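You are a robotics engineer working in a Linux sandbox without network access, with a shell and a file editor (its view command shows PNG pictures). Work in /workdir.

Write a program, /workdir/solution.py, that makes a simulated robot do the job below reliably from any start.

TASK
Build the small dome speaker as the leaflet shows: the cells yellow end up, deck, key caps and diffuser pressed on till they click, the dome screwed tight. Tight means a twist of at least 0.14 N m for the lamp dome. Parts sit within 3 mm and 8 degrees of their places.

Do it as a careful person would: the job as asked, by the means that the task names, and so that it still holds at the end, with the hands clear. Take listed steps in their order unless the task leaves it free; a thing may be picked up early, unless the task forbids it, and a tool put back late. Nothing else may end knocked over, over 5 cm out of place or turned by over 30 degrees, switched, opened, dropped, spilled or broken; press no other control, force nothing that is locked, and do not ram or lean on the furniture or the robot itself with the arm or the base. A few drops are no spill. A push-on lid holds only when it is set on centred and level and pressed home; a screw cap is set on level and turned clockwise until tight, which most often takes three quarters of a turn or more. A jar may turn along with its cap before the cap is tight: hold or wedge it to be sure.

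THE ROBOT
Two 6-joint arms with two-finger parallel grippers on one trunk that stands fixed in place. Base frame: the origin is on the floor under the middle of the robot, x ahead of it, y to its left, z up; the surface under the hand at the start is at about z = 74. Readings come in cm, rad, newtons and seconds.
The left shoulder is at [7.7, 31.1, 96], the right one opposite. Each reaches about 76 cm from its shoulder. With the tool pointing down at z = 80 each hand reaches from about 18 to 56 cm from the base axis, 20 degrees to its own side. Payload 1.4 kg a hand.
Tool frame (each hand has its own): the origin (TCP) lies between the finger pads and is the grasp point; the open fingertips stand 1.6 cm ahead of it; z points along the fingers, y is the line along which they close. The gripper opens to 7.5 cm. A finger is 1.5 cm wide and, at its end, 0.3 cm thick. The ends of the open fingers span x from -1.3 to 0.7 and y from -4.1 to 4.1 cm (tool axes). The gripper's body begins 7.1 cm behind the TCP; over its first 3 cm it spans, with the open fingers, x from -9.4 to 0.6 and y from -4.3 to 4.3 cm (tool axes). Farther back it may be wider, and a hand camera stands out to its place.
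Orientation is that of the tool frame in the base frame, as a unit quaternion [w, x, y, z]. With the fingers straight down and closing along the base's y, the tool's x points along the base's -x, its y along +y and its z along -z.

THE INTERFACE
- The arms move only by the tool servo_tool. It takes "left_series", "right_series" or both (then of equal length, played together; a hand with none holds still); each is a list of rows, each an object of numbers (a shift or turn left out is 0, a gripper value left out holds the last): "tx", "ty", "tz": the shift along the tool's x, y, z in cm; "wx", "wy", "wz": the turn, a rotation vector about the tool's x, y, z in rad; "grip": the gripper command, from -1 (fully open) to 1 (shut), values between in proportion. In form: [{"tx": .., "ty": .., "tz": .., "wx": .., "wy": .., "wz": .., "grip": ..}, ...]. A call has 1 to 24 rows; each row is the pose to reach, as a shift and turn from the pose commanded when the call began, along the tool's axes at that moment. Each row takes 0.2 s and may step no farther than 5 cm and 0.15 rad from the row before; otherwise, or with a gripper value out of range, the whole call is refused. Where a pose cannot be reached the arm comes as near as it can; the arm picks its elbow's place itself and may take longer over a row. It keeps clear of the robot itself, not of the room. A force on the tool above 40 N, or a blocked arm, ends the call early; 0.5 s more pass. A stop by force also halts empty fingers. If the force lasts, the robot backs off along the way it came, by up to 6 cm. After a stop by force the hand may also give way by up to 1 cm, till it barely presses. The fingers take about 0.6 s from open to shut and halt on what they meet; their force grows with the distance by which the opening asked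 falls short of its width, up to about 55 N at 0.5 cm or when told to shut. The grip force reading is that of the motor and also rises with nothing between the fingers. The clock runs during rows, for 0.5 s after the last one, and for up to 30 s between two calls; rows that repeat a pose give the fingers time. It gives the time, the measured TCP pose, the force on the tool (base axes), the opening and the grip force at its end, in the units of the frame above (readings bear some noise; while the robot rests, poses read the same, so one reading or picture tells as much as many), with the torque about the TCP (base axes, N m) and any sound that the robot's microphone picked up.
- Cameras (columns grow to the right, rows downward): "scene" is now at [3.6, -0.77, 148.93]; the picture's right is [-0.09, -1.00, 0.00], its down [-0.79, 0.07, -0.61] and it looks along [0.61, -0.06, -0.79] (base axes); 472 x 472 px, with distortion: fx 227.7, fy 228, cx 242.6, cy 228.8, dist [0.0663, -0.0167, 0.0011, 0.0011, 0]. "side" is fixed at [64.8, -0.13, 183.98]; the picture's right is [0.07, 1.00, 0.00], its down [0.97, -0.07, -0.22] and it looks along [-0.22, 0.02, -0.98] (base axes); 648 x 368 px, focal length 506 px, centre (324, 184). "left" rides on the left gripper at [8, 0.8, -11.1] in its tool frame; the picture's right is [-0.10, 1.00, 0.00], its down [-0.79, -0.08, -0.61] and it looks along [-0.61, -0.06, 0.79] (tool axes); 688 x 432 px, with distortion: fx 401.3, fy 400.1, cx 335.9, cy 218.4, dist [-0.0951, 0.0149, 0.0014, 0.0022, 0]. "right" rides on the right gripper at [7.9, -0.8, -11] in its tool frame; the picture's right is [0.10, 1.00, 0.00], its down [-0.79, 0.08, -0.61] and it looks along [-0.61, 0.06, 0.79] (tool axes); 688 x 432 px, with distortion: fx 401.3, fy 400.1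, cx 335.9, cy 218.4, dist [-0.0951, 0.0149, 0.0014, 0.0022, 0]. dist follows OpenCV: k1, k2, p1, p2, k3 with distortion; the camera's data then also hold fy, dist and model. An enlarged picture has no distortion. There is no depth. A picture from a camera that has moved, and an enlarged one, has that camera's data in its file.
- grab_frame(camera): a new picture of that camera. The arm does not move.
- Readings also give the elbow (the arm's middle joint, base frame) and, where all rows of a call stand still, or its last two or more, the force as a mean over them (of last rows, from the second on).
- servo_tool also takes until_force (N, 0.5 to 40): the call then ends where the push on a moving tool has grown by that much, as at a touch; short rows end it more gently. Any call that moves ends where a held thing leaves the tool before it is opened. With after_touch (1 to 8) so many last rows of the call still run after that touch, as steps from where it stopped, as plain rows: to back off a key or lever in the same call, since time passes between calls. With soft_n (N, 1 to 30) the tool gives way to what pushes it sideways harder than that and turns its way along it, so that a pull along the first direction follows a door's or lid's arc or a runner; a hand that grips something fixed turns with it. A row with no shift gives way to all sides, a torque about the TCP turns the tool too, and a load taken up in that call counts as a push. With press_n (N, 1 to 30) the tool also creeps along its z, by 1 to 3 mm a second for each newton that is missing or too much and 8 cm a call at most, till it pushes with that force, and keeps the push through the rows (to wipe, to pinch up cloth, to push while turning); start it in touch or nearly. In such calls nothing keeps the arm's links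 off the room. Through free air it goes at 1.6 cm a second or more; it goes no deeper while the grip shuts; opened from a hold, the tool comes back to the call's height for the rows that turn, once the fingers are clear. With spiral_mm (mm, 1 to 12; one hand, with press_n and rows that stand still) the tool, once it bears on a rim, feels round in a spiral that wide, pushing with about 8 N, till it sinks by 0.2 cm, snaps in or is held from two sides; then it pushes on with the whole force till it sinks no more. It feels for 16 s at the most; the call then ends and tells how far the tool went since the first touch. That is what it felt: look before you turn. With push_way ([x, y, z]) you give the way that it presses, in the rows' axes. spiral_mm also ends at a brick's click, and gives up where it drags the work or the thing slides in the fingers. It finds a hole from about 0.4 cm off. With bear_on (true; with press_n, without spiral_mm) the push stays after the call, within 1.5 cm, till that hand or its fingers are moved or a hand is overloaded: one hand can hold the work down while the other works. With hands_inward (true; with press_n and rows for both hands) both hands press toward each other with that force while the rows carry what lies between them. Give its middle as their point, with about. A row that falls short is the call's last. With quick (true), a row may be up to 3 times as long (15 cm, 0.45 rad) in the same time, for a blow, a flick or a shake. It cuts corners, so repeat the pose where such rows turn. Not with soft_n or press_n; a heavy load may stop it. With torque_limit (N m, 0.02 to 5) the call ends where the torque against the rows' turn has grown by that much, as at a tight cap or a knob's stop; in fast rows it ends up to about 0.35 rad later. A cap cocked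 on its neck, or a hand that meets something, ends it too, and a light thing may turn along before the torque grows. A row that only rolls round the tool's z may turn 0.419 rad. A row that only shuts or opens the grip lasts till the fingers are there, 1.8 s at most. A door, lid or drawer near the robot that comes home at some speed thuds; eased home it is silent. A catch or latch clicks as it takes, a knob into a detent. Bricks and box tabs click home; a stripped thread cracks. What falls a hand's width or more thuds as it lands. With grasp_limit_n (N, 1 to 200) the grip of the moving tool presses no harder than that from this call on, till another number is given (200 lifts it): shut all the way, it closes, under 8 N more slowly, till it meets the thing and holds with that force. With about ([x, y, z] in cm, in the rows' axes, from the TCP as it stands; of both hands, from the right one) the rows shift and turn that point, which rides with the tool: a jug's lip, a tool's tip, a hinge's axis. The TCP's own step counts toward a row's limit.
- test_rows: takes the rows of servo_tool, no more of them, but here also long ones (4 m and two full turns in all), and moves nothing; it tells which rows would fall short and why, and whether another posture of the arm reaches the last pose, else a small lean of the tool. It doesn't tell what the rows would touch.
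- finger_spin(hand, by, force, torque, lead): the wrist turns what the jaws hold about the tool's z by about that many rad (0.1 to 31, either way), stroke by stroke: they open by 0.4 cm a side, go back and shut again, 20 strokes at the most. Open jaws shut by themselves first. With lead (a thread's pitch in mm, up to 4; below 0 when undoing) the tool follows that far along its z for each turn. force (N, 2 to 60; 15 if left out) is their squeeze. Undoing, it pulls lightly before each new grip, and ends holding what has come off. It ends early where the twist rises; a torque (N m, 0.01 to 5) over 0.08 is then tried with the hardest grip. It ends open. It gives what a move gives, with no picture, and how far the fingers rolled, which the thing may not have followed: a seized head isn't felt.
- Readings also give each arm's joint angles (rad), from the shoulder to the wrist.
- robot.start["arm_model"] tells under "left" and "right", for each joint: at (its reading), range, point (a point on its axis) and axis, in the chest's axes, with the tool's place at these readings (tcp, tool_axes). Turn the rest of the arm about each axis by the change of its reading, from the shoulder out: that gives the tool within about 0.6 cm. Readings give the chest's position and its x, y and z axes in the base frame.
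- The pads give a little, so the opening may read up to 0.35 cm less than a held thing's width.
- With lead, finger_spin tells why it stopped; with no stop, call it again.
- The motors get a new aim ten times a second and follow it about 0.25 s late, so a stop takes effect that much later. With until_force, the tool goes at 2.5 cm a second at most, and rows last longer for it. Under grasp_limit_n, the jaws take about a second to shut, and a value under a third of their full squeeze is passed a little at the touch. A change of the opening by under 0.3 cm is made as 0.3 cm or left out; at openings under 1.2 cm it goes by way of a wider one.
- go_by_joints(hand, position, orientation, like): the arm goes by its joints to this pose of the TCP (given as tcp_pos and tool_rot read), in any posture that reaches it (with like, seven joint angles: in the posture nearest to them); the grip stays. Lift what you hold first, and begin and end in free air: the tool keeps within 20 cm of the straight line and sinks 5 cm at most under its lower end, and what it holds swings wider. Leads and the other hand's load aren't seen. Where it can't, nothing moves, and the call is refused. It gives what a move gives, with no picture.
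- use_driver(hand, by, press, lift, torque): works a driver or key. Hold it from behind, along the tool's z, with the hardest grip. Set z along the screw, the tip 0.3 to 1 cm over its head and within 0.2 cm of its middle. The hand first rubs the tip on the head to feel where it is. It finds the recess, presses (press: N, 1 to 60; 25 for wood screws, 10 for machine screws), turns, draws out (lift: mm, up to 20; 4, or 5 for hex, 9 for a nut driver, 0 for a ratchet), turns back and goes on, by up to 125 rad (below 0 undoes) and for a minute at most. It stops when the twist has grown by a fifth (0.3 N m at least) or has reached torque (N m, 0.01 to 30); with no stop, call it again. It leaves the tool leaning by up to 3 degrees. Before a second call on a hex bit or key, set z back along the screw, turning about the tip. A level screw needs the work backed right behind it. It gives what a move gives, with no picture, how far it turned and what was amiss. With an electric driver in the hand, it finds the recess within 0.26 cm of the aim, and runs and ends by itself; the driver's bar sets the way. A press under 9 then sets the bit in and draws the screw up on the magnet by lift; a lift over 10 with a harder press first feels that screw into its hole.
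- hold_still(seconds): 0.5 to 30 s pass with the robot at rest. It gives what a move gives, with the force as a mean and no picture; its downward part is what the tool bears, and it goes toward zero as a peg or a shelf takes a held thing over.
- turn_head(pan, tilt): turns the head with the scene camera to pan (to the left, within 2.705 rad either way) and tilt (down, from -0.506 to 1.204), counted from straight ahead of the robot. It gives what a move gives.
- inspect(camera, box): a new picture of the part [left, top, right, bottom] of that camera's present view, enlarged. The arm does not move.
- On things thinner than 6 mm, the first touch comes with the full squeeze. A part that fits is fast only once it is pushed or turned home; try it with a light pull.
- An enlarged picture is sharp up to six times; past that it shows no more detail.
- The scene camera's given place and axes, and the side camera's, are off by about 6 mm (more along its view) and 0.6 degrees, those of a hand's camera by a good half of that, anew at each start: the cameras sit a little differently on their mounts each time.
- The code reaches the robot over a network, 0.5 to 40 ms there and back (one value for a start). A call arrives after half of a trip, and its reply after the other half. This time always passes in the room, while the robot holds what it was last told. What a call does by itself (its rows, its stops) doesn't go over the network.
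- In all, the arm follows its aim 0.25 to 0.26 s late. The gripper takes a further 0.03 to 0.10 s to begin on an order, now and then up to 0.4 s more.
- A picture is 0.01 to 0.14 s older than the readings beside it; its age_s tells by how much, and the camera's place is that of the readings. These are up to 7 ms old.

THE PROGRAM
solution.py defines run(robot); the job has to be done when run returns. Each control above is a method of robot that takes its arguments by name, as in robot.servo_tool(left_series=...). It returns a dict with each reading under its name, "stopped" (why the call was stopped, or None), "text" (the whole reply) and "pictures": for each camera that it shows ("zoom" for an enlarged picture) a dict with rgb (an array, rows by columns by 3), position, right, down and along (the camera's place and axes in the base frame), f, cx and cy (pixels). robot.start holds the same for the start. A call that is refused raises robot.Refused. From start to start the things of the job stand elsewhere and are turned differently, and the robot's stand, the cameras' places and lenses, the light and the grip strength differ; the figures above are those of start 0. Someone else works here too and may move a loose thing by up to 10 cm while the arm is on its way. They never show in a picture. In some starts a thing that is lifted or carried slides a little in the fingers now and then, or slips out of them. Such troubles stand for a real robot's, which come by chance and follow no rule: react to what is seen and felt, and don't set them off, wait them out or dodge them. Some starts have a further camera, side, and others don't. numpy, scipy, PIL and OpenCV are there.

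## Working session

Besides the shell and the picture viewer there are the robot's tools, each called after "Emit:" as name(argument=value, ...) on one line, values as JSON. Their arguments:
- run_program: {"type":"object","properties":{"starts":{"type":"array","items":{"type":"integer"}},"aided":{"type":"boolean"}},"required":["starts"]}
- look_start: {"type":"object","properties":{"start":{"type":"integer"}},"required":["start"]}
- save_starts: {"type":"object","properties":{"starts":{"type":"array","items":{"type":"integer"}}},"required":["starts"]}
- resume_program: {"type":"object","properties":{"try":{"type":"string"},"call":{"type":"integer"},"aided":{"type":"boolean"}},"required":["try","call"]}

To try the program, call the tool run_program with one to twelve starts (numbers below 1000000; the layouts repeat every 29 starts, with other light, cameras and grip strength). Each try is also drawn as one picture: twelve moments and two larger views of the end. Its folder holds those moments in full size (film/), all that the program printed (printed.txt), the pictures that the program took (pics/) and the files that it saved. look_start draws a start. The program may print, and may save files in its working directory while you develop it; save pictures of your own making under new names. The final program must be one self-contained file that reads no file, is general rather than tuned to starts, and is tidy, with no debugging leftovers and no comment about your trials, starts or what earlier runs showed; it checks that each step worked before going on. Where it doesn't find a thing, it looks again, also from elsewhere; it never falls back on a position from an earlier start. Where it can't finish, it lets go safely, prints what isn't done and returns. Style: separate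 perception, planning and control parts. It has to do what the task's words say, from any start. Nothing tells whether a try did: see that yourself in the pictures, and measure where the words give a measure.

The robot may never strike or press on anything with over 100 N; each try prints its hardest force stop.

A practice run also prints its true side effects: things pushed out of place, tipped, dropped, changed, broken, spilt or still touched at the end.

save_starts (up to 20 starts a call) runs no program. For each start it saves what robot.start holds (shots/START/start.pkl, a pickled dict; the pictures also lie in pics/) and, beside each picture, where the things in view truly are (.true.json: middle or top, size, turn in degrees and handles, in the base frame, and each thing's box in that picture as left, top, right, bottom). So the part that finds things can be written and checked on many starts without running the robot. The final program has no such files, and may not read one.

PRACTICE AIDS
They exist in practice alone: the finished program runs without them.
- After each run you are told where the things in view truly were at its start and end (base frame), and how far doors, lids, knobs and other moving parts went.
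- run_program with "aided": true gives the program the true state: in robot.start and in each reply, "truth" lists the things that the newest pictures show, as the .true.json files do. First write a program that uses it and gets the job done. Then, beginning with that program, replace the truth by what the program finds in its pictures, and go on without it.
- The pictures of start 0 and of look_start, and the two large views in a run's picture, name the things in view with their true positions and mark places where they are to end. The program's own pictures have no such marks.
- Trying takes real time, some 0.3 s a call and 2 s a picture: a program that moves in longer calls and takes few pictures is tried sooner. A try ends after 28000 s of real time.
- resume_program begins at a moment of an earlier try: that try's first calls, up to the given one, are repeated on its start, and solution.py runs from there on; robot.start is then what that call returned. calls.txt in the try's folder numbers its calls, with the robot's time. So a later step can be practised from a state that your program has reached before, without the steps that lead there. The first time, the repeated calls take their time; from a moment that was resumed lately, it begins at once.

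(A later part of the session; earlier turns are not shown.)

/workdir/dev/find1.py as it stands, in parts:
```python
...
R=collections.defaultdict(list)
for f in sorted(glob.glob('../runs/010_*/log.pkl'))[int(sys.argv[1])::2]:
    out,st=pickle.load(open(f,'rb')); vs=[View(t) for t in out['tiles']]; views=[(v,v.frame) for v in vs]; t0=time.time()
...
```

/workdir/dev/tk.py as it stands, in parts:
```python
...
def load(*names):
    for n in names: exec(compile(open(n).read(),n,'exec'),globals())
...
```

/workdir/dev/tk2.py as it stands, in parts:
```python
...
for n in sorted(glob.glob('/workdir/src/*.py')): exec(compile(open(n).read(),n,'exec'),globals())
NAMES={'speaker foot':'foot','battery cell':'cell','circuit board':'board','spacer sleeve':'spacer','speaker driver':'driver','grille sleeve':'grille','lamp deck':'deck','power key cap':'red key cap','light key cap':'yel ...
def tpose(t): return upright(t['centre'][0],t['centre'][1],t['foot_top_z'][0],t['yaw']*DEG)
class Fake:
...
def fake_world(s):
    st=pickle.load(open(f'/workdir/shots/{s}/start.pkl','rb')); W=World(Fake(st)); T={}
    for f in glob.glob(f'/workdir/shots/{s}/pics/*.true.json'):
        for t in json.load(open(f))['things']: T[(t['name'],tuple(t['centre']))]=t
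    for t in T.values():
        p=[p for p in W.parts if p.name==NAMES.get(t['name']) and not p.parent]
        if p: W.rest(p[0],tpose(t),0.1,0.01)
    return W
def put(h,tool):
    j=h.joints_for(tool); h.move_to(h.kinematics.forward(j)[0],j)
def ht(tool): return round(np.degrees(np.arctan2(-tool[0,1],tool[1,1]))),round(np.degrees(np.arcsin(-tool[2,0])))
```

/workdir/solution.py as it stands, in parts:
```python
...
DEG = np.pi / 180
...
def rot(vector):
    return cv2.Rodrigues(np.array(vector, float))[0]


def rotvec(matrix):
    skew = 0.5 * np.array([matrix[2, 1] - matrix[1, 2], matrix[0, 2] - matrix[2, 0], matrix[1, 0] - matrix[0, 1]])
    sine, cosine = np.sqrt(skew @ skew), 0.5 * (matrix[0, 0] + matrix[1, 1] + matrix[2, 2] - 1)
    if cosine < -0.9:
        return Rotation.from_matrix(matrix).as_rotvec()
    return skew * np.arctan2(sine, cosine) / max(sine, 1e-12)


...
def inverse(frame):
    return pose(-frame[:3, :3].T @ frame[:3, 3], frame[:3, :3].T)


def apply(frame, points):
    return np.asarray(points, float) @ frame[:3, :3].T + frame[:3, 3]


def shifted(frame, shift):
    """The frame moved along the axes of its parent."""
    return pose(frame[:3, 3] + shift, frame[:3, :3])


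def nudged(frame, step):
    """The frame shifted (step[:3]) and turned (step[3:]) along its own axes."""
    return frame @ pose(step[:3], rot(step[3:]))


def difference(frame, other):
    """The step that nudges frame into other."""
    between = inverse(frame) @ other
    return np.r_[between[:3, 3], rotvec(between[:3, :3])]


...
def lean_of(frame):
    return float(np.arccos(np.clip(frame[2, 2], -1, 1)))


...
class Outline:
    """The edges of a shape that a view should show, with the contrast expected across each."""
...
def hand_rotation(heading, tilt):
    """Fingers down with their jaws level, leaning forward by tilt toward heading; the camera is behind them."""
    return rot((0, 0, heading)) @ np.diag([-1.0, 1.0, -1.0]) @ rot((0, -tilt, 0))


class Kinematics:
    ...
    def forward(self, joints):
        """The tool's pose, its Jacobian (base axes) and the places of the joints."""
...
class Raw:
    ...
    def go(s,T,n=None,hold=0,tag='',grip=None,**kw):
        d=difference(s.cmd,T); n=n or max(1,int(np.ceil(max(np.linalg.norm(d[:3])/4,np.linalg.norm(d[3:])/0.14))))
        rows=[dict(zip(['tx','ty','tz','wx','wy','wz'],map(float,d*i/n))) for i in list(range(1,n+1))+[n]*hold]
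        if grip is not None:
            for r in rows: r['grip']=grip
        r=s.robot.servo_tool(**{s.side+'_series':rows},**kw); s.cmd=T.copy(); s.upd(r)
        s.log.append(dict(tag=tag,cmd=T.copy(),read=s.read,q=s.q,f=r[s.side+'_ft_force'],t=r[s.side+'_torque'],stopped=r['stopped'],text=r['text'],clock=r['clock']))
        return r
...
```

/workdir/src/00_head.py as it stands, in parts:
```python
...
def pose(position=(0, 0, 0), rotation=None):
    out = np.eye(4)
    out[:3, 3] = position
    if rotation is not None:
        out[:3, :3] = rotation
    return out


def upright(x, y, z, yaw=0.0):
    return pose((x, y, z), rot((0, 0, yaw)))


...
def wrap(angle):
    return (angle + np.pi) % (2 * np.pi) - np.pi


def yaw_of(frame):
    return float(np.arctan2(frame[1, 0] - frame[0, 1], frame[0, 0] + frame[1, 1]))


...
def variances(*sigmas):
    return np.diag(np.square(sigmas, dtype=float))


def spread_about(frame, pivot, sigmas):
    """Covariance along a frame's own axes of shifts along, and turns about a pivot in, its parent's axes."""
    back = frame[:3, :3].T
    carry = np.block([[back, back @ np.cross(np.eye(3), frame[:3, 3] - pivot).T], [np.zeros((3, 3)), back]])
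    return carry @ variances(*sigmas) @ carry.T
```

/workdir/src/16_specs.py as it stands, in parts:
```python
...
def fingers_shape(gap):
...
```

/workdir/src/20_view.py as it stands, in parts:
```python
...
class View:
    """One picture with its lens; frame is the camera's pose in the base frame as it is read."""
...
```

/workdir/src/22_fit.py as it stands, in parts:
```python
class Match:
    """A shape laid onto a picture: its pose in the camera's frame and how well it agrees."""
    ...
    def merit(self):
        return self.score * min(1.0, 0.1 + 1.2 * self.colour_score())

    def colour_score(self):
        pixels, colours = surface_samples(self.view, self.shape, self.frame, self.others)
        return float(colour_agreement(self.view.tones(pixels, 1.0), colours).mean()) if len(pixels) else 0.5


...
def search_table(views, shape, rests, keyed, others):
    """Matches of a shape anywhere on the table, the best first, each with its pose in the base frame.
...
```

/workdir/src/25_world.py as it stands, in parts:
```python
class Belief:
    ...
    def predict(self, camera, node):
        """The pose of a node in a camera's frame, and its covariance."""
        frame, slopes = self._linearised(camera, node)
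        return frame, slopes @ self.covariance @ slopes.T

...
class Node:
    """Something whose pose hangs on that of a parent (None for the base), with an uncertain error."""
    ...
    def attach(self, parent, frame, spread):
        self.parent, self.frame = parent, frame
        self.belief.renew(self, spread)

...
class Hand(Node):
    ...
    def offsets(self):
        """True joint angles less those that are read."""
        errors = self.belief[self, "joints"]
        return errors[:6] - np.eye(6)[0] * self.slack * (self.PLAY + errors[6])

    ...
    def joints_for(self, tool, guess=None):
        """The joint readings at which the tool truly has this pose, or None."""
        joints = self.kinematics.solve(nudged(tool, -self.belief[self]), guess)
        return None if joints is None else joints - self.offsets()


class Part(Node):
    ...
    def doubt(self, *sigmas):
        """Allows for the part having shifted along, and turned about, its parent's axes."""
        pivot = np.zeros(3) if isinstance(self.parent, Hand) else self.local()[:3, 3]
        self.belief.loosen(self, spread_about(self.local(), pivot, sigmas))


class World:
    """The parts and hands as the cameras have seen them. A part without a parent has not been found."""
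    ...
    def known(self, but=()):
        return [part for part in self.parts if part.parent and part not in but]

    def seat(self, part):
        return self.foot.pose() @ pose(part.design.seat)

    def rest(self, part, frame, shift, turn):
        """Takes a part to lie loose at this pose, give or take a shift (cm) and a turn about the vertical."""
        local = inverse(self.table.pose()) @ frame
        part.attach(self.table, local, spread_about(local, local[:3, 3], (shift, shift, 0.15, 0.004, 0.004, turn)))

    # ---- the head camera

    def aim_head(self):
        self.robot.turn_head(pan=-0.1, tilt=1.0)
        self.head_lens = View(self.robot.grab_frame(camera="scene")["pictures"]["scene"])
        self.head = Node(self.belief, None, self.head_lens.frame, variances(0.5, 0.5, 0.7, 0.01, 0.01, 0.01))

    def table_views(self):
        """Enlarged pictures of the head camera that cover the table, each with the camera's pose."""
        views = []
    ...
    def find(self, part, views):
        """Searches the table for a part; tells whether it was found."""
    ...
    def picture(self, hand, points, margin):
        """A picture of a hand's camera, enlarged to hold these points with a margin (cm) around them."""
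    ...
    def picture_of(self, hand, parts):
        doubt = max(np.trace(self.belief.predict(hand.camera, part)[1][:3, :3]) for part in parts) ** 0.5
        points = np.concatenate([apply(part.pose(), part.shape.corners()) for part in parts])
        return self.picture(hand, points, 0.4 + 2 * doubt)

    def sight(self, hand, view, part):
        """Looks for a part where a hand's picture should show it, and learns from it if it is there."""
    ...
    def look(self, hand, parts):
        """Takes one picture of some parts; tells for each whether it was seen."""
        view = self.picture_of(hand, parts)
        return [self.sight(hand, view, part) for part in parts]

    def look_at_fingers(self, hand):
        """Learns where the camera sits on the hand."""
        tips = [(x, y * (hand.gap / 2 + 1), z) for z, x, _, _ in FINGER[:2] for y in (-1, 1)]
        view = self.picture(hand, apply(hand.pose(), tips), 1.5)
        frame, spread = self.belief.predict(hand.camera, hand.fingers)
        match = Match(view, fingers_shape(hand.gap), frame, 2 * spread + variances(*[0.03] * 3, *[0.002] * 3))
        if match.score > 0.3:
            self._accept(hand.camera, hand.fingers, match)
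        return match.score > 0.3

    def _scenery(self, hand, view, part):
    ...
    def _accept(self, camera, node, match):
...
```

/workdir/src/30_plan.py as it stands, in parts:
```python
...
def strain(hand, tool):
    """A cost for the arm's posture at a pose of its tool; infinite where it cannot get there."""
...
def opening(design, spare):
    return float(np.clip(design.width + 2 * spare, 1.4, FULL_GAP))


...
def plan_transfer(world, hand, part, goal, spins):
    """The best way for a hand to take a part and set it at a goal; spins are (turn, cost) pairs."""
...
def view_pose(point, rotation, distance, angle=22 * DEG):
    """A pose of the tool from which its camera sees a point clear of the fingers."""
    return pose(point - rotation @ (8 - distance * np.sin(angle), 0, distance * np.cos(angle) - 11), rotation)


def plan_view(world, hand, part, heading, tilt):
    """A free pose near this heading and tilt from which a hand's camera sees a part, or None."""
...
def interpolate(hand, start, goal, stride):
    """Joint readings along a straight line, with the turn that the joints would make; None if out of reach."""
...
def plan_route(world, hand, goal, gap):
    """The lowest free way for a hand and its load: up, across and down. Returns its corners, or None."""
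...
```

View /tmp/a.png

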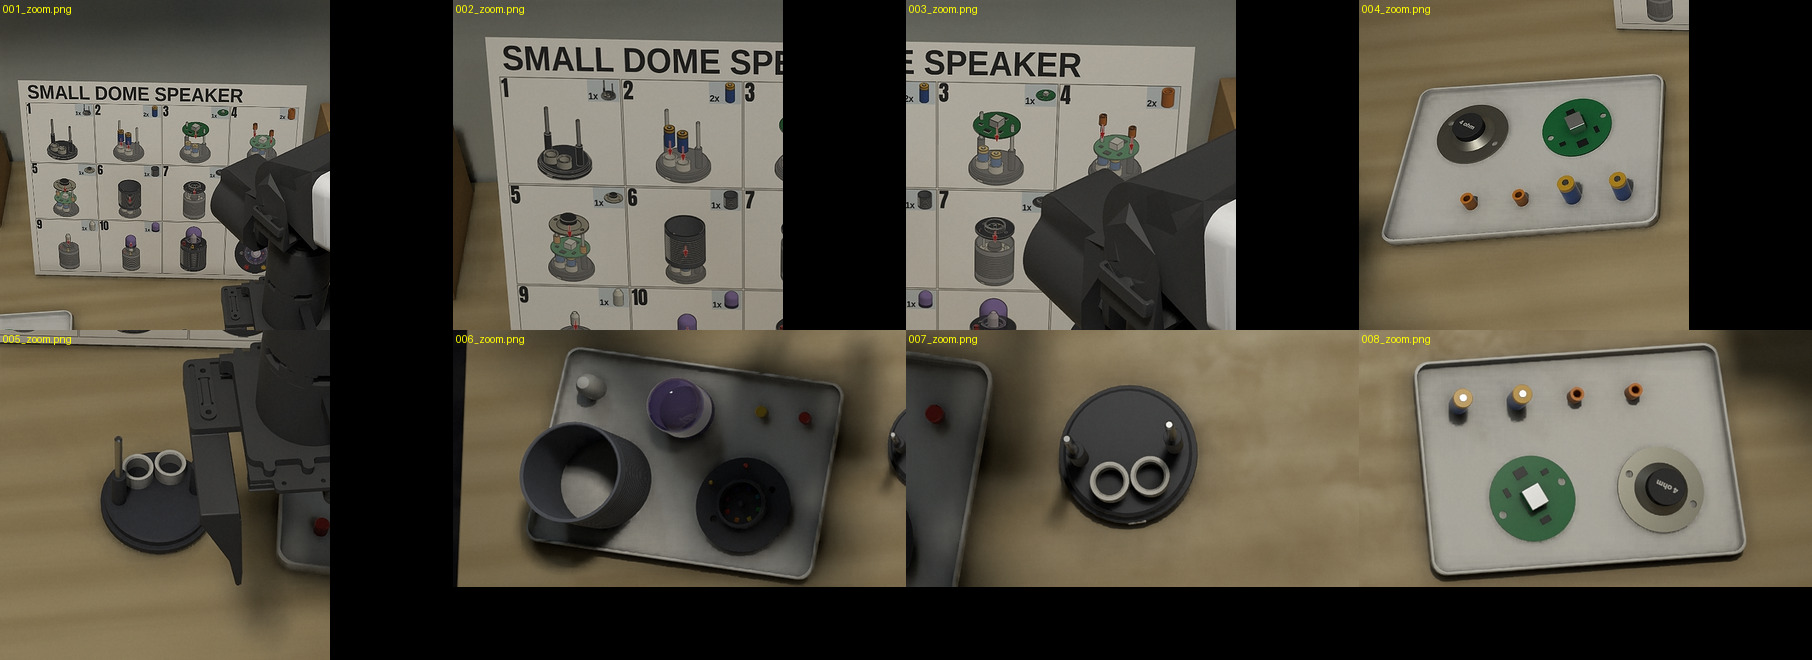

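```bash
cd /workdir/dev; cat > find2.py <<'EOF'
from tk2 import *
import collections
R=collections.defaultdict(list)
ORDER=['board','foot','grille','driver','deck','dome','cell','spacer','red key cap','yellow key cap','diffuser']
for f in sorted(glob.glob('../runs/010_*/log.pkl'))[int(sys.argv[1])::2]:
    out,st=pickle.load(open(f,'rb')); W=World(Fake(st)); W.head_lens=View(out['full']); W.head=Node(W.belief,None,W.head_lens.frame,variances(0.5,0.5,0.7,0.01,0.01,0.01))
    vs=[View(t) for t in out['tiles']]; t0=time.time()
    for part in sorted(W.parts,key=lambda p:ORDER.index(p.name)):
        views=[(v,W.head.pose()) for v in vs]
        others=[(o.shape,o.pose()) for o in W.known()]
        ms=search_table(views,part.shape,[upright(0,0,.2)],part.design.keyed,others)
        ts=[t for t in out['truth']+st['truth'] if NAMES.get(t['name'])==part.name]; row=[]
        for m,P in ms[:2]:
            d=[np.linalg.norm(P[:2,3]-t['centre'][:2]) for t in ts]; ok=len(d) and min(d)<2
            row.append('%s%.2f'%('*' if ok else ' ',m.merit())+('(%.0f)'%(wrap(yaw_of(P)-ts[0]['yaw']*DEG)/DEG) if ok and part.design.keyed else ''))
        R[part.name].append(' '.join(row))
        W.find(part,views)
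    print(f,(time.time()-t0)/2)
for k,v in R.items(): print('%-15s'%k,'  |  '.join(v))
EOF
export OMP_NUM_THREADS=1; (python3 find2.py 0 > /tmp/o0 2>&1 &  python3 find2.py 1 > /tmp/o1 2>&1; wait); cat /tmp/o0 /tmp/o1
```

```text
../runs/010_start1/log.pkl 12.594701647758484
../runs/010_start13/log.pkl 13.10475504398346
../runs/010_start4/log.pkl 12.62464153766632
../runs/010_start6/log.pkl 13.468344449996948
board           *0.83(-0) *0.14(-174)  |  *0.82(-0)  0.08  |  *0.82(0)  0.14  |  *0.82(-1) *0.81(-1)
foot            *0.63(-1)  0.26  |  *0.64(0)  0.33  |  *0.62(0)  0.29  |  *0.67(-1)  0.27
grille          *0.74  0.19  |  *0.77  0.31  |  *0.75  0.38  |  *0.76 *0.69
driver          *0.72(180)  0.25  |  *0.74(-0)  0.28  |  *0.73(-0)  0.21  |  *0.75(-0)  0.22
deck            *0.67(1)  0.21  |  *0.71(0) *0.71(0)  |  *0.65(0)  0.31  |  *0.68(0) *0.67(0)
dome            *0.58  0.06  |  *0.60 *0.56  |  *0.58  0.20  |  *0.63  0.29
cell            *0.57 *0.54  |  *0.54  0.08  |  *0.57 *0.55  |  *0.55  0.07  |  *0.64 *0.58  |  *0.58 *0.07  |  *0.66 *0.63  |  *0.63 *0.06
spacer          *0.72 *0.70  |  *0.70  0.09  |   0.79 *0.75  |  *0.75 *0.18  |  *0.62 *0.62  |  *0.61 *0.16  |  *0.76 *0.75  |  *0.76  0.13
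red key cap     *0.62  0.10  |   0.66  0.15  |  *0.55 *0.39  |  *0.64  0.11
yellow key cap  *0.68  0.09  |  *0.71 *0.66  |  *0.59  0.11  |  *0.71  0.09
diffuser        *0.47  0.29  |  *0.52  0.32  |  *0.50  0.25  |  *0.52  0.33
../runs/010_start11/log.pkl 12.652017593383789
../runs/010_start17/log.pkl 14.367517113685608
../runs/010_start5/log.pkl 14.743186831474304
../runs/010_start8/log.pkl 14.957206964492798
board           *0.77(-1) *0.70(-1)  |  *0.82(-1) *0.81(-1)  |  *0.83(-0)  0.12  |  *0.83(-1) *0.83(-1)
foot            *0.50(-0)  0.24  |  *0.62(-1)  0.30  |  *0.64(-0) *0.64(-0)  |  *0.67(-0)  0.30
grille          *0.58  0.14  |  *0.74 *0.61  |  *0.75  0.35  |  *0.77 *0.62
driver          *0.71(180) *0.66(159)  |  *0.75(180) *0.75(180)  |  *0.73(180) *0.67(-20)  |  *0.68(-31) *0.67(149)
deck            *0.58(0) *0.58(-0)  |  *0.67(0) *0.67(0)  |  *0.72(-0) *0.72(-0)  |  *0.71(-0)  0.28
dome            *0.45 *0.41  |  *0.57 *0.54  |  *0.54  0.37  |  *0.54  0.42
cell            *0.53 *0.48  |  *0.48  |  *0.60 *0.55  |  *0.55  0.07  |  *0.62 *0.58  |  *0.58  0.08  |  *0.66 *0.61  |  *0.61  0.07
spacer           0.74  0.68  |   0.69  0.29  |   0.67 *0.65  |  *0.65 *0.26  |  *0.73 *0.63  |  *0.63  0.15  |  *0.76 *0.74  |  *0.73  0.08
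red key cap      0.66  0.46  |   0.60  0.16  |   0.63  0.14  |  *0.72  0.14
yellow key cap   0.64  0.09  |   0.64  0.15  |  *0.63  0.14  |  *0.68 *0.62
diffuser        *0.30  0.28  |  *0.38  0.28  |  *0.41  0.38  |  *0.44  0.36
```

```bash
cd /workdir; python3 - <<'EOF'
import pickle,numpy as np
np.set_printoptions(precision=3,suppress=True,linewidth=170)
log,st=pickle.load(open('runs/009_start0/log.pkl','rb'))
print([k for k in st])
for tag in ('until','press10','push0'):
    e=[l for l in log if l['tag']==tag][-1]; print(tag,repr(e['stopped'])); print(e['text'][:900]); print()
print(st['arm_model']['right'])
for l in log:
    if l['tag']=='slow': print(l['tag'],(l['read']-l['cmd'])[:3,3],l['f'])
EOF
tail -30 runs/009_start0/printed.txt
```

```text
['stopped', 'text', 'clock', 'left_tcp_pos', 'left_tool_rot', 'left_ft_force', 'left_torque', 'left_finger_gap', 'left_gripper_force', 'left_joint angles', 'left_elbow', 'right_tcp_pos', 'right_tool_rot', 'right_ft_force', 'right_torque', 'right_finger_gap', 'right_gripper_force', 'right_joint angles', 'right_elbow', 'chest position', 'chest axes', 'head pan, tilt', 'truth', 'arm_model']
until "stopped in row 9 (right hand): the force on the tool changed by as much as was asked; the commanded pose now lies on the row's line, as far along as the tool got"
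clock: 308.3
left_tcp_pos: [27.96, 42.09, 98.08]
left_tool_rot: [0.002, -0.149, 0.989, 0.001]
left_ft_force: [-0.4, -0.8, 0.6]
left_torque: [-0.03, -0.01, 0.03]
left_finger_gap: 7.5
left_gripper_force: 0.0
left_joint angles: [-0.473, 0.079, 0.0, 1.74, 1.319, 1.571, -0.173]
left_elbow: [9.59, 31.9, 122.31]
right_tcp_pos: [32.14, 0.23, 76.02]
right_tool_rot: [0.097, -0.42, 0.901, 0.045]
right_ft_force: [0.3, 0.8, 1.4]
right_torque: [-0.03, 0.04, -0.02]
right_finger_gap: 0.0
right_gripper_force: 42.4
right_joint angles: [0.859, 0.714, 0.0, 1.761, 0.454, 1.569, -0.012]
right_elbow: [18.62, -15.4, 116.02]
right joints allow a turn about the tool's z of: [2.094, -2.094]
chest position: [0.01, 0.0, 95.99]
chest axes: [[1.0, 0.0, 0.0], [0.0, 1.0, 0.0], [0.0, 0.0, 1.0]]
head pan, tilt: [-0.094, 0.913]
stopped in row 9 (right hand): the force on the tool changed by as much as was asked; the comman

press10 None
clock: 312.1
left_tcp_pos: [27.96, 42.09, 98.08]
left_tool_rot: [0.002, -0.149, 0.989, 0.001]
left_ft_force: [-0.6, 0.1, -0.9]
left_mean force: [-0.26, -0.03, -0.01]
left_torque: [0.01, 0.0, 0.0]
left_finger_gap: 7.5
left_gripper_force: 0.1
left_joint angles: [-0.473, 0.079, 0.0, 1.74, 1.319, 1.571, -0.173]
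left_elbow: [9.59, 31.9, 122.31]
right_tcp_pos: [32.13, 0.2, 75.85]
right_tool_rot: [0.094, -0.419, 0.902, 0.043]
right_ft_force: [-1.6, -2.9, 10.4]
right_mean force: [-3.08, -3.46, 8.27]
right_torque: [-0.03, 0.07, 0.0]
right_finger_gap: 0.0
right_gripper_force: 41.8
right_joint angles: [0.859, 0.723, 0.0, 1.754, 0.459, 1.569, -0.012]
right_elbow: [18.68, -15.3, 115.79]
right joints allow a turn about the tool's z of: [2.094, -2.094]
chest position: [0.0, 0.0, 95.99]
chest axes: [[1.0, 0.0, 0.0001], [0.0, 1.0, 0.0], [-0.0001, 0.0, 1.0]]
head pan, tilt: [-0.094, 0.913]

push0 None
clock: 262.3
left_tcp_pos: [27.96, 42.07, 98.08]
left_tool_rot: [0.002, -0.149, 0.989, 0.001]
left_ft_force: [0.2, 1.5, -0.1]
left_torque: [0.01, -0.02, 0.0]
left_finger_gap: 7.5
left_gripper_force: 0.1
left_joint angles: [-0.471, 0.079, 0.0, 1.74, 1.319, 1.571, -0.173]
left_elbow: [9.6, 31.79, 122.31]
right_tcp_pos: [32.06, 0.16, 75.17]
right_tool_rot: [-0.012, -0.423, 0.906, -0.005]
right_ft_force: [-3.9, -2.0, 29.2]
right_torque: [0.01, -0.03, 0.01]
right_finger_gap: 0.0
right_gripper_force: 42.4
right_joint angles: [0.859, 0.927, 0.0, 1.415, 0.826, 1.571, -0.014]
right_elbow: [21.09, -12.5, 111.8]
right joints allow a turn about the tool's z of: [2.094, -2.094]
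chest position: [-0.02, 0.0, 95.99]
chest axes: [[1.0, 0.0, 0.0004], [0.0, 1.0, 0.0], [-0.0004, 0.0, 1.0]]
head pan, tilt: [-0.094, 0.913]

{'at': [0.53843, 0.26546, 0.0, 1.58354, 1.28701, 1.56713, 0.53599], 'range': [[-2.58309, 3.01942], [-1.53589, 2.05949], [0.0, 0.0], [0.03491, 3.05433], [-1.53589, 1.53589], [0.03491, 3.10669], [-2.05949, 2.05949]], 'point': [[6.0, -30.0, -4.09], [7.72, -28.97, 0.0], [7.72, -28.97, 0.0], [13.66, -25.42, 25.48], [35.3, -12.49, 24.52], [38.73, -10.45, 17.14], [35.35, -12.45, 13.59]], 'axis': [[0.0, 0.0, 1.0], [-0.5128, 0.8585, 0.0], [0.0, 0.0, 0.0], [-0.5128, 0.8585, 0.0], [-0.5128, 0.8585, 0.0], [-0.8585, -0.5128, -0.0058], [0.0031, 0.0061, -1.0]], 'slides': [False, False, False, False, False, False, False], 'tcp': [30.99, -12.38, 0.48], 'tool_axes': [[-1.0, -0.0025, -0.0031], [-0.0025, 1.0, 0.0061], [0.0031, 0.0061, -1.0]]}
slow [ 0.02 -0.18 -0.3 ] [1.8, 3.4, 0.9]
slow [-0.06 -0.1  -0.18] [3.7, 3.9, 0.8]
slow [ 0.01 -0.09 -0.1 ] [0.4, 0.8, 0.6]
slow [ 0.01 -0.07 -0.05] [1.0, 1.8, 0.3]
slow [ 0.04 -0.06  0.15] [0.4, -0.1, 0.5]
slow [ 0.06 -0.06  0.16] [-1.4, -3.3, 0.0]
slow [0.03 0.01 0.21] [-0.9, -2.0, 0.6]
slow [ 0.1  -0.02  0.25] [0.1, -0.1, 2.0]
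slow [0.07 0.   0.3 ] [0.3, -0.2, 0.5]
slow [ 0.01 -0.01  0.33] [1.3, 0.5, 0.3]
slow [ 0.04 -0.02  0.37] [-0.5, -0.5, 1.5]
slow [0.05 0.02 0.32] [-1.9, -1.7, 1.8]
slow [0.08 0.04 0.45] [0.7, 0.1, 1.7]
slow [ 0.03 -0.05  0.3 ] [0.3, -0.3, 2.2]
slow [ 0.01 -0.01  0.34] [0.1, -0.1, 0.5]
```

```bash
cd /workdir; cat > src/40_control.py <<'EOF'


# ======================================================================
# Control
# ======================================================================

class Trouble(Exception):
    """A step has not worked."""


class Arm:
    """Moves one soft arm. The poses given to it are true poses of its tool."""

    ROW = ("tx", "ty", "tz", "wx", "wy", "wz")
    STIFFNESS = 100.0 * np.array([70, 70, 66, 12, 10, 10])      # N cm for a rad of each joint
    FRICTION_LAG = 0.35                                         # how far the tool trails its command

    def __init__(self, world, side):
        self.world, self.hand = world, world.hands[side]
        self.command = self.hand.reading
        self.heard = ""

    def play(self, commands, grip=None, **options):
        """Runs through some commanded poses; tells whether the arm went to the end."""
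        poses, last = [], self.command
        for command in commands:
            step = difference(last, command)
            count = 1 + int(max(np.linalg.norm(step[:3]) / 4.5, np.linalg.norm(step[3:]) / 0.12))
            poses += [nudged(last, step * (i + 1) / count) for i in range(count)]
            last = command
        for first in range(0, len(poses), 16):
            batch = poses[first:first + 16]
            rows = [dict(zip(self.ROW, difference(self.command, each).tolist())) for each in batch]
            if grip is not None:
                rows = [row | {"grip": grip} for row in rows]
            reply = self.world.robot.servo_tool(**{self.hand.side + "_series": rows}, **options)
            self.world.take(reply)
            self.heard += reply["text"]
            self.command = self.hand.reading if reply["stopped"] else batch[-1]
            if reply["stopped"]:
                return False
        return True

    # ---- the gripper

    def set_gap(self, gap):
        self.play([self.command], grip=float(np.clip(1 - 2 * gap / FULL_GAP, -1, 1)))

    def clamp(self, force):
        self.play([self.command], grip=1.0, grasp_limit_n=force)

    # ---- free motion

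    def travel(self, goal, gap=None):
        """Goes to a pose around whatever is in the way, and sets the jaws to a gap."""
        corners = plan_route(self.world, self.hand, goal, gap or self.hand.gap)
        if corners is None:
            raise Trouble(f"the {self.hand.side} hand has no free way")
        start = self.hand.pose()
        for corner, stride in zip(corners, (2.0, 3.0, 1.5)):
            if np.abs(corner - start).max() > 1e-6:
                path = interpolate(self.hand, start, corner, stride)
                commands = [self.hand.kinematics.forward(joints)[0] for _, joints in path]
                if not self.play(commands):
                    raise Trouble(f"the {self.hand.side} hand was stopped on its way")
                self.command = nudged(self.command, 0.4 * difference(self.command, self.hand.reading))
            if gap and abs(gap - self.hand.gap) > 0.25:
                self.set_gap(gap)
            start = corner

    def move_toward(self, tool, rows=1):
        """Moves the command by as much as the tool lies from a pose."""
        joints = self.hand.joints_for(tool, self.hand.joints)
        if joints is None:
            raise Trouble(f"the {self.hand.side} hand cannot reach")
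        self._move_command(self.hand.kinematics.forward(joints)[0], rows)

    def _move_command(self, wanted, rows):
        reading = self.hand.reading
        goal = pose(self.command[:3, 3] + (wanted - reading)[:3, 3],
                    wanted[:3, :3] @ reading[:3, :3].T @ self.command[:3, :3])
        step = difference(self.command, goal)
        if not self.play([nudged(self.command, step * (i + 1) / rows) for i in range(rows)]):
            raise Trouble(f"the {self.hand.side} hand was stopped")

    def rise(self, height):
        """Goes straight up, slowly."""
        self.move_toward(shifted(self.hand.pose(), (0, 0, height + 2 * self.FRICTION_LAG)), 2 + int(height / 0.8))

    # ---- motion close to things

    def lower(self, goal, point, height, step=0.25, gain=0.6):
        """Steers a point of the tool down to a height over where it lies at the goal.

        Ends early where something holds the tool up. Returns the height that is left over the goal.
        """
        lost, allowance = 0.0, 0.7 + 2 * self.FRICTION_LAG
        while True:
            now = self.hand.pose()
            spot = apply(now, point)
            miss = apply(goal, point) - spot
            left = -miss[2] - height
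            if left < 0.06 or lost > allowance:
                return -miss[2]
            drop = float(np.clip(left, 0.12, max(step, 0.4 * left) if lost < 0.3 else step))
            turn = rot(gain * rotvec(goal[:3, :3] @ now[:3, :3].T))
            self.move_toward(pose(spot + (*gain * miss[:2], -drop), turn @ now[:3, :3]) @ pose(-point),
                             1 + int(drop / 0.5))
            sunk = spot[2] - apply(self.hand.pose(), point)[2]
            lost = max(0.0, lost + drop - sunk)
            if sunk > 0.6 * drop and allowance > 0.7:
                lost, allowance = 0.0, 0.7

    def bear(self, point, force, rows=3):
        """Commands the joints so far past their readings that a point of the tool pushes straight down."""
        tool, jacobian, _ = self.hand.kinematics.forward(self.hand.joints + self.hand.offsets())
        push = np.array([0, 0, -force])
        yielding = jacobian.T @ np.r_[push, np.cross(tool[:3, :3] @ point, push)] / self.STIFFNESS
        return yielding

    def ease(self):
        """Takes the push off whatever the tool bears on."""
        sunk = self.hand.reading[2, 3] - self.command[2, 3]
        self.play([nudged(self.command, share * difference(self.command, self.hand.reading))
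                   for share in np.linspace(0, 1, 2 + int(max(sunk, 0) / 1.5))[1:]])

    def press(self, point, forces, done):
        """Pushes a point of the tool straight down with growing force till done() says so."""
        kinematics, start, joints = self.hand.kinematics, self.command, self.hand.joints
        trim = inverse(self.hand.reading) @ start
        for force in forces:
            goal = kinematics.forward(joints + self.bear(point, force))[0] @ trim
            step = difference(self.command, goal)
            if not self.play([nudged(self.command, share * step) for share in (0.5, 1, 1)]) or done():
                break
        self.ease()
        return done()
EOF
cat > src/50_build.py <<'EOF'


# ======================================================================
# The assembly
# ======================================================================

PARKING = {"left": pose((25, 45, 98), hand_rotation(0.6, 0)), "right": pose((24, -48, 98), hand_rotation(-0.7, 0))}
SITE, SITE_YAW = np.array([32.0, 0.0]), -80 * DEG     # where both hands reach the speaker well
SEARCH_ORDER = ("board", "foot", "grille", "driver", "deck", "dome", "cell", "spacer", "red key cap",
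                "yellow key cap", "diffuser")
GRIP_FORCE = 200


class Assembly:
    def __init__(self, robot):
        self.world = World(robot)
        self.arms = {side: Arm(self.world, side) for side in PARKING}
        self.foot = self.world.foot

    def other(self, arm):
        return next(each for each in self.arms.values() if each is not arm)

    # ---- finding things

    def survey(self):
        world = self.world
        for side, arm in self.arms.items():
            world.look_at_fingers(arm.hand)
            arm.travel(PARKING[side])
        world.aim_head()
        views = world.table_views()
        for part in sorted(world.parts, key=lambda part: SEARCH_ORDER.index(part.name)):
            world.find(part, views)

    def examine(self, arm, part, heading, tilt, gap=None):
        view = plan_view(self.world, arm.hand, part, heading, tilt)
        if view is None:
            raise Trouble(f"the {part.name} cannot be seen from nearby")
        arm.travel(view, gap)
        return self.world.look(arm.hand, [part])[0]

    def calibrate(self, arm):
        """Looks at the foot from several sides, which shows how far the joints lie from their readings."""
        bearing = arm.hand.kinematics.bearing(self.foot.middle())
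        for turn, tilt in ((0, 40), (35, 25), (-35, 25)):
            self.examine(arm, self.foot, bearing + turn * DEG, tilt * DEG)

    def watch(self, arm):
        """Sets a hand where its camera has the speaker in view, out of the other hand's way."""
        side = 1 if arm.hand.side == "right" else -1
        middle = apply(self.foot.pose(), (0, 0, 8))
        for heading, distance in product((65, 75, 55, 85), (40, 36, 44)):
            tool = view_pose(middle, hand_rotation(side * heading * DEG, 40 * DEG), distance, 20 * DEG)
            if strain(arm.hand, tool) < 3:
                if np.linalg.norm(difference(arm.hand.pose(), tool)[:3]) > 3:
                    arm.travel(tool)
                return

    # ---- taking and setting down

    def take(self, arm, part, plan):
        """Grips a part as plan() says once the part has been seen from nearby."""
        world, hand, design = self.world, arm.hand, part.design
        gap = opening(design, TAKE_SPARE)
        if not self.examine(arm, part, hand.kinematics.bearing(part.middle()), 20 * DEG, gap):
            raise Trouble(f"the {part.name} is not where it was")
        transfer = plan()
        if transfer.grip is None:
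            raise Trouble(f"the {part.name} is out of reach")
        top = min(part.shape.height - design.grip_height, 2.5)
        arm.travel(shifted(part.pose() @ transfer.grip, (0, 0, top + 1.3)))
        for height in (top + 0.1, 0):
            if not world.look(hand, [part])[0]:
                raise Trouble(f"the {part.name} is not under the hand")
            if arm.lower(part.pose() @ transfer.grip, np.array([0, 0, FINGER_TIP]), height) > height + 0.2:
                raise Trouble(f"the fingers came down on the {part.name}")
        arm.clamp(GRIP_FORCE)
        if not -0.45 < hand.gap - design.width < 0.35:
            raise Trouble(f"the jaws missed the {part.name}")
        world.hold(part, hand, transfer.grip)
        arm.rise(2.0)
        world.look(hand, [part])
        return transfer

    def let_go(self, arm, part):
        arm.ease()
        arm.set_gap(opening(part.design, LEAVE_SPARE))

    def bring_foot(self):
        """Sets the foot down where both hands can work on it."""
        world, foot = self.world, self.foot
        arm = min(self.arms.values(), key=lambda arm: np.hypot(*(foot.middle()[:2] - arm.hand.kinematics.base)))
        self.calibrate(arm)
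        goal = world.table.pose() @ upright(*SITE, 0, SITE_YAW)
        spins = [(turn * DEG, (turn / 40) ** 2) for turn in range(-170, 181, 10)]
        transfer = self.take(arm, foot, lambda: plan_transfer(world, arm.hand, foot, goal, spins))
        goal = goal @ upright(0, 0, 0, transfer.spin) @ inverse(foot.local())
        arm.travel(shifted(goal, (0, 0, 1.8)))
        arm.lower(goal, inverse(inverse(foot.local()))[:3, 3], -1.0)
        place = foot.pose()
        self.let_go(arm, foot)
        world.rest(foot, upright(*place[:2, 3], world.table.pose()[2, 3], yaw_of(place)), 0.3, 0.05)
        arm.rise(4.0)
        world.look(arm.hand, [foot])
        foot.done = True
        self.watch(arm)
        self.calibrate(self.other(arm))

    # ---- fitting

    def guides(self, part):
        """The parts of the speaker that show where a part has to go."""
        done = {each.name: each for each in self.world.parts if each.done}
        names = ("deck", "grille") if "deck" in done else ("grille", "driver") if "grille" in done else ("foot", "board", "driver")
        return [done[name] for name in names if name in done]

    def align(self, arm, part):
        """Looks at a part and its seat with both hands' cameras."""
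        world, guides = self.world, self.guides(part)
        hands = arm.hand, self.other(arm).hand
        views = [world.picture_of(hand, [part, guides[0]]) for hand in hands]
        seen = [[world.sight(hand, view, each) for each in (*guides, part)] for hand, view in zip(hands, views)]
        world.sight_fingers(hands[1], views[1], hands[0])
        return np.any(seen, 0)

    def fit(self, part):
        world, design = self.world, part.design
        arm = min(self.arms.values(), key=lambda arm: np.hypot(*(part.middle()[:2] - arm.hand.kinematics.base)))
        hand = arm.hand
        self.watch(self.other(arm))
        spins = [(0.0, 0.0)] if design.keyed else [(turn * DEG, 0.0) for turn in range(0, 360, 10)]
        transfer = self.take(arm, part, lambda: plan_transfer(world, hand, part, world.seat(part), spins))
        planned = world.seat(part) @ upright(0, 0, 0, transfer.spin) @ transfer.grip

        def goal():
            seat = world.seat(part)
            if not design.keyed:
                seat = seat @ upright(0, 0, 0, yaw_of(inverse(seat) @ planned @ part.local()))
            return seat @ inverse(part.local())

        arm.travel(shifted(goal(), (0, 0, design.entry + 1.8)))
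        part.doubt(0.1, 0.02, 0.1, 0.01, 0.04, 0.01)
        for attempt in range(4):
            for height in (0.5, -0.35):
                self.align(arm, part)
                left = arm.lower(goal(), part.local()[:3, 3], max(design.entry + height, -0.4))
            if left < design.entry - 0.2:
                break
            arm.rise(0.8)
        left = arm.lower(goal(), part.local()[:3, 3], -0.6, gain=0.3)
        report("seated", part, left)
        if design.clicks:
            arm.heard = ""
            clicked = arm.press(part.local()[:3, 3], range(6, 38, 4), lambda: "click" in arm.heard)
            report("click", part, clicked)
        if part.name == "dome":
            self.screw(arm, part)
        place = part.pose()
        self.let_go(arm, part)
        world.settle(part, place)
        arm.rise(design.entry + 2.5)
        self.align(arm, part)
        report("placed", part, difference(pose(design.seat), part.local()))
        part.done = True

    def screw(self, arm, part):
        pass

    def build(self):
        self.survey()
        self.bring_foot()
        for part in self.world.parts[1:]:
            self.fit(part)


def report(*words):
    pass


def run(robot):
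    Assembly(robot).build()
EOF
python3 - <<'EOF'
import re
p='/workdir/src/25_world.py'; s=open(p).read()
s=s.replace('''    # ---- the head camera
''','''    def hold(self, part, hand, grip):
        """Takes a part to be clamped by a hand, whose jaws have centred it."""
        local = inverse(hand.pose()) @ part.pose()
        local[1, 3] -= apply(local, apply(grip, (0, 0, 1)))[1]
        part.attach(hand, local, spread_about(local, np.array([0, 0, 1.0]), (0.08, 0.03, 0.08, 0.02, 0.03, 0.03)))

    def settle(self, part, place):
        """Takes a part to have been let go on its seat."""
        local = upright(*part.design.seat, yaw_of(inverse(self.foot.pose()) @ place))
        part.attach(self.foot, local, variances(0.05, 0.05, 0.3, 0.015, 0.015, 0.02))
        self.foot.doubt(0.1, 0.1, 0, 0, 0, 0.02)

    # ---- the head camera
''')
s=s.replace('''        view = self.picture(hand, apply(hand.pose(), tips), 1.5)
        frame, spread = self.belief.predict(hand.camera, hand.fingers)
        match = Match(view, fingers_shape(hand.gap), frame, 2 * spread + variances(*[0.03] * 3, *[0.002] * 3))
        if match.score > 0.3:
            self._accept(hand.camera, hand.fingers, match)
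        return match.score > 0.3
''','''        return self.sight_fingers(hand, self.picture(hand, apply(hand.pose(), tips), 1.5), hand)

    def sight_fingers(self, hand, view, owner):
        """Looks for the fingers of their owner in a hand's picture."""
        frame, spread = self.belief.predict(hand.camera, owner.fingers)
        back = inverse(hand.camera.pose())
        others = [(part.shape, back @ part.pose()) for part in self.known()
                  if np.linalg.norm(part.middle() - owner.pose()[:3, 3]) < 14]
        match = Match(view, fingers_shape(owner.gap), frame, 2 * spread + variances(*[0.03] * 3, *[0.002] * 3), others)
        if match.score > 0.3:
            self._accept(hand.camera, owner.fingers, match)
        return match.score > 0.3
''')
open(p,'w').write(s)
EOF
cat > dev/tail.py <<'EOF'


# ---------------- development hooks ----------------
import pickle, time, traceback, os
np.set_printoptions(precision=2, suppress=True, linewidth=200)
NAMES={'speaker foot':'foot','battery cell':'cell','circuit board':'board','spacer sleeve':'spacer','speaker driver':'driver','grille sleeve':'grille','lamp deck':'deck','power key cap':'red key cap','light key cap':'yellow key cap','light diffuser':'diffuser','lamp dome':'dome'}
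class DBG: calls=0; truth=[]; pics=0; t0=time.time(); clock=0; last=None; world=None; overlay={}; verbose=True
def say(*a): print('[%d %.0fs %.0fr]'%(DBG.calls,DBG.clock,time.time()-DBG.t0),*a,flush=True)
def report(*words): say('REPORT',*[w.name if isinstance(w,Part) else w for w in words])
class Spy:
    def __init__(s,robot): s._r=robot; s.start=robot.start; s.Refused=robot.Refused
    def __getattr__(s,n):
        f=getattr(s._r,n)
        def g(**k):
            r=f(**k); DBG.calls+=1; DBG.clock=r.get('clock',DBG.clock)
            if n in('inspect','grab_frame'): DBG.truth=r.get('truth',[]); DBG.pics+=1
            else:
                extra=[l for l in r['text'].split('\n') if l.strip() and not l.startswith(('clock','left_','right_','chest','head pan','left joints','right joints'))]
                if extra: say('TEXT',n,' | '.join(extra)[:300])
            return r
        return g
def _truth_of(part):
    ts=[t for t in DBG.truth if NAMES.get(t['name'])==part.name]
    if not ts: return None
    return min(ts,key=lambda t:np.linalg.norm(np.array(t['centre'])-part.middle()))
_M=Match.__init__
def _mi(s,*a,**k): _M(s,*a,**k); s.guess=a[2]; DBG.last=s
Match.__init__=_mi
def _draw(view,m,ok):
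    key=id(view)
    if key not in DBG.overlay:
        DBG.overlay={key:(view,DBG.calls,(255*(view.rgb/255.)**0.6).astype(np.uint8))}|dict(list(DBG.overlay.items())[:2])
    _,n,im=DBG.overlay[key]
    o=Outline(view,m.shape,m.frame,m.others)
    if o.count:
        for p in o.place(m.frame)[0]: cv2.circle(im,tuple(np.round(p*16).astype(int)),12,(0,255,0) if ok else (255,0,0),-1,cv2.LINE_AA,4)
    cv2.imwrite('ov_%04d_%d.jpg'%(n,view.serial),im[::-1,::-1,::-1],[1,88])
_V=View.__init__
def _vi(s,p): _V(s,p); s.serial=DBG.pics
View.__init__=_vi
_S=World.sight
def _sight(s,hand,view,part,*a,**k):
    s.surprise=-1; before=part.middle(); DBG.last=None; ok=_S(s,hand,view,part,*a,**k); m=DBG.last
    if m is None: say('  sight',hand.side[0],part.name,'skipped'); return ok
    t=_truth_of(part); d=difference(m.guess,m.frame)
    say('  sight p%d'%view.serial,hand.side[0],part.name,'OK' if ok else 'NO','sc %.2f n %.0f col %.2f sur %.0f'%(m.score,m.samples,m.colour_score(),s.surprise),'d',d[:3],d[3:]/DEG,
        *(('err',part.middle()-t['centre'],'yaw %.1f'%(wrap(yaw_of(part.pose())-t['yaw']*DEG)/DEG) if part.design.keyed else '','lean %.1f/%s'%(lean_of(part.pose())/DEG,t['tilt'])) if t else ()))
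    _draw(view,m,ok); return ok
World.sight=_sight
_F=World.sight_fingers
def _sf(s,hand,view,owner):
    s.surprise=-1; DBG.last=None; ok=_F(s,hand,view,owner); m=DBG.last
    if m is None: return ok
    d=difference(m.guess,m.frame)
    say('  fingers p%d'%view.serial,hand.side[0],owner.side[0],'OK' if ok else 'NO','sc %.2f n %.0f sur %.0f'%(m.score,m.samples,s.surprise),'d',d[:3],d[3:]/DEG); _draw(view,m,ok); return ok
World.sight_fingers=_sf
def _wrap(cls,name,show):
    f=getattr(cls,name)
    def g(s,*a,**k):
        r=f(s,*a,**k); show(s,r,*a,**k); return r
    setattr(cls,name,g)
def _ht(tool): return '%s h%.0f t%.0f'%(tool[:3,3],np.degrees(np.arctan2(-tool[0,1],tool[1,1])),np.degrees(np.arcsin(-tool[2,0])))
_wrap(World,'find',lambda s,r,part,*a,**k: say('find',part.name,r,part.middle(),'%.0f'%(yaw_of(part.pose())/DEG)))
_wrap(Arm,'travel',lambda s,r,goal,*a,**k: say('travel',s.hand.side[0],_ht(goal),'miss',(s.hand.pose()-goal)[:3,3],'gap',s.hand.gap))
_wrap(Arm,'lower',lambda s,r,goal,point,height,*a,**k: say('lower',s.hand.side[0],'to %.2f left %.2f'%(height,r),'miss',apply(s.hand.pose(),point)-apply(goal,point),difference(goal,s.hand.pose())[3:]/DEG,'F',s.hand.force))
_wrap(Arm,'clamp',lambda s,r,*a,**k: say('clamp gap',s.hand.gap))
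_P=Arm.play
def _play(s,commands,*a,**k):
    r=_P(s,commands,*a,**k)
    with open('steps.txt','a') as f: print(DBG.calls,s.hand.side[0],len(commands),'read',s.hand.reading[:3,3],'lag',(s.hand.reading-s.command)[:3,3],difference(s.command,s.hand.reading)[3:]/DEG,'F',s.hand.force,'T',s.hand.torque,'gap',s.hand.gap,file=f)
    return r
Arm.play=_play
_run=run
def run(robot):
    try: _run(Spy(robot))
    except Exception: say('EXC',traceback.format_exc())
    say('end; pictures',DBG.pics,'cpu %.0f'%time.process_time())
EOF
cat > mk.sh <<'EOF'
#!/bin/bash
cd /workdir; cat src/*.py "$@" > solution.py; python3 -m py_compile solution.py && wc -l solution.py
EOF
chmod +x mk.sh; ./mk.sh dev/tail.py
cat > dev/plan1.py <<'EOF'
from tk2 import *
for s in map(int,sys.argv[1:]):
    W=fake_world(s)
    for side,h in W.hands.items():
        t0=time.time(); r=plan_route(W,h,PARKING[side],7.5); print(s,side,'park',r is not None,'%.1fs'%(time.time()-t0)); put(h,PARKING[side])
    foot=W.foot; h=min(W.hands.values(),key=lambda h:np.hypot(*(foot.middle()[:2]-h.kinematics.base)))
    goal=upright(*SITE,TABLE,SITE_YAW); t0=time.time()
    tr=plan_transfer(W,h,foot,goal,[(t*DEG,(t/40)**2) for t in range(-170,181,10)])
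    print('foot',foot.middle(),round(yaw_of(foot.pose())/DEG),h.side,'%.1f'%tr.cost,tr.grip is not None and (ht(foot.pose()@tr.grip),ht(goal@upright(0,0,0,tr.spin)@tr.grip),round(tr.spin/DEG)),'%.1fs'%(time.time()-t0))
    W.rest(foot,goal@upright(0,0,0,tr.spin),.1,.01)
    for p in W.parts[1:]:
        if p.parent:
            h=min(W.hands.values(),key=lambda h:np.hypot(*(p.middle()[:2]-h.kinematics.base))); t0=time.time()
            v=plan_view(W,h,p,h.kinematics.bearing(p.middle()),20*DEG)
            spins=[(0.,0.)] if p.design.keyed else [(t*DEG,0.) for t in range(0,360,10)]
            tr=plan_transfer(W,h,p,W.seat(p),spins)
            print('  ',p.name,p.middle()[:2],h.side,'view',v is not None and ht(v),'%.1f'%tr.cost,tr.grip is not None and (ht(p.pose()@tr.grip),ht(W.seat(p)@upright(0,0,0,tr.spin)@tr.grip)),'%.1fs'%(time.time()-t0))
        W.settle(p,W.seat(p))
EOF
cd dev; export OMP_NUM_THREADS=1; python3 plan1.py 0 1 2
```

```text
1702 solution.py
0 left park True 0.1s
0 right park True 0.1s
foot [49.   -6.7  79.25] 94 right 0.6 ((-46, 4), (130, 4), -10) 2.4s
   cell [44.7 22.7] left view (-11, 20) 0.4 ((-10, 4), (40, 4)) 1.1s
   cell [44.7 17.2] left view (-18, 20) 0.2 ((-20, 0), (-50, 0)) 1.0s
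   board [54.  23.2] left view (-8, 20) 1.2 ((-65, 4), (-90, 4)) 0.1s
   spacer [44.7 33.7] left view (5, 20) 0.4 ((10, 4), (-50, 4)) 1.0s
   spacer [44.7 28.2] left view (-3, 20) 0.4 ((0, 4), (-50, 4)) 1.0s
   driver [54.  35.2] left view (6, 20) 1.0 ((20, 12), (50, 12)) 1.0s
   grille [ 50.4 -40.2] right view (-13, 20) 0.7 ((-22, 16), (40, 16)) 1.8s
   deck [ 53.7 -26.1] right view (5, 20) 1.5 ((53, 4), (30, 4)) 1.0s
   red key cap [ 45.4 -19.7] right view (15, 20) 1.2 ((18, 4), (130, 4)) 1.1s
   yellow key cap [ 44.4 -24.1] right view (9, 20) 1.0 ((8, 4), (30, 4)) 1.0s
   diffuser [ 40.7 -41.2] right view (-18, 20) 0.4 ((-22, 8), (50, 8)) 1.1s
   dome [ 43.8 -31.8] right view (-3, 20) 0.1 ((-2, 4), (30, 4)) 0.7s
1 left park True 0.1s
1 right park True 0.1s
foot [ 57.6  -11.    79.25] 130 right 1.1 ((-10, 20), (130, 20), -10) 2.6s
   cell [44.7 12.7] left view (-24, 20) 0.4 ((-20, 4), (40, 4)) 1.0s
   cell [44.7  7.2] left view (-30, 20) 0.2 ((-30, 0), (-50, 0)) 0.9s
   board [54.  13.2] left view (-19, 20) 1.2 ((-65, 8), (-90, 8)) 0.1s
   spacer [44.7 23.7] left view (-9, 20) 0.4 ((-10, 4), (-50, 4)) 0.9s
   spacer [44.7 18.2] left view (-17, 20) 0.4 ((-20, 4), (-50, 4)) 0.9s
   driver [54.  25.2] left view (-6, 20) 1.0 ((20, 12), (50, 12)) 0.8s
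   grille [ 56.3 -47.7] right view (-19, 20) 0.7 ((-25, 16), (40, 16)) 2.2s
   deck [ 55.3 -33.3] right view (-4, 20) 1.6 ((70, 4), (30, 4)) 0.9s
   red key cap [ 45.4 -29.7] right view (0, 20) 1.2 ((5, 4), (130, 4)) 0.9s
   yellow key cap [ 45.8 -34.2] right view (-6, 20) 1.0 ((-5, 4), (30, 4)) 0.9s
   diffuser [ 47.5 -51.6] right view (-27, 20) 0.4 ((-25, 8), (50, 8)) 1.0s
   dome [ 47.5 -41.7] right view (-16, 20) 0.1 ((-15, 4), (30, 4)) 0.7s
2 left park True 0.1s
2 right park True 0.1s
foot [ 48.2  -15.2   79.25] -96 right 0.0 ((24, 4), (40, 4), 0) 1.4s
   cell [44.7  7.7] left view (-30, 20) 0.3 ((-30, 4), (-130, 4)) 1.0s
   cell [44.7  2.2] left view (-36, 20) 0.3 ((0, 0), (-40, 0)) 1.0s
   board [54.   8.2] left view (-24, 20) 1.3 ((-65, 12), (-80, 12)) 0.1s
   spacer [44.7 18.7] left view (-16, 20) 0.4 ((-20, 4), (-50, 4)) 0.9s
   spacer [44.7 13.2] left view (-23, 20) 0.4 ((-20, 4), (-50, 4)) 1.0s
   driver [54.  20.2] left view (-12, 20) 0.3 ((-90, 4), (-50, 4)) 0.8s
   grille [ 53.  -52.8] right view (-26, 20) 0.7 ((-19, 16), (60, 16)) 2.1s
   deck [ 55.5 -38.5] right view (-10, 20) 1.6 ((56, 4), (40, 4)) 0.9s
   red key cap [ 46.8 -32.6] right view (-4, 20) 1.2 ((1, 8), (-10, 8)) 0.9s
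   yellow key cap [ 46.1 -37. ] right view (-10, 20) 1.0 ((-9, 4), (40, 4)) 0.9s
   diffuser [ 43.4 -54.3] right view (-33, 20) 0.4 ((-29, 8), (50, 8)) 1.0s
   dome [ 45.9 -44.8] right view (-20, 20) 0.0 ((-19, 4), (40, 4)) 0.7s
```

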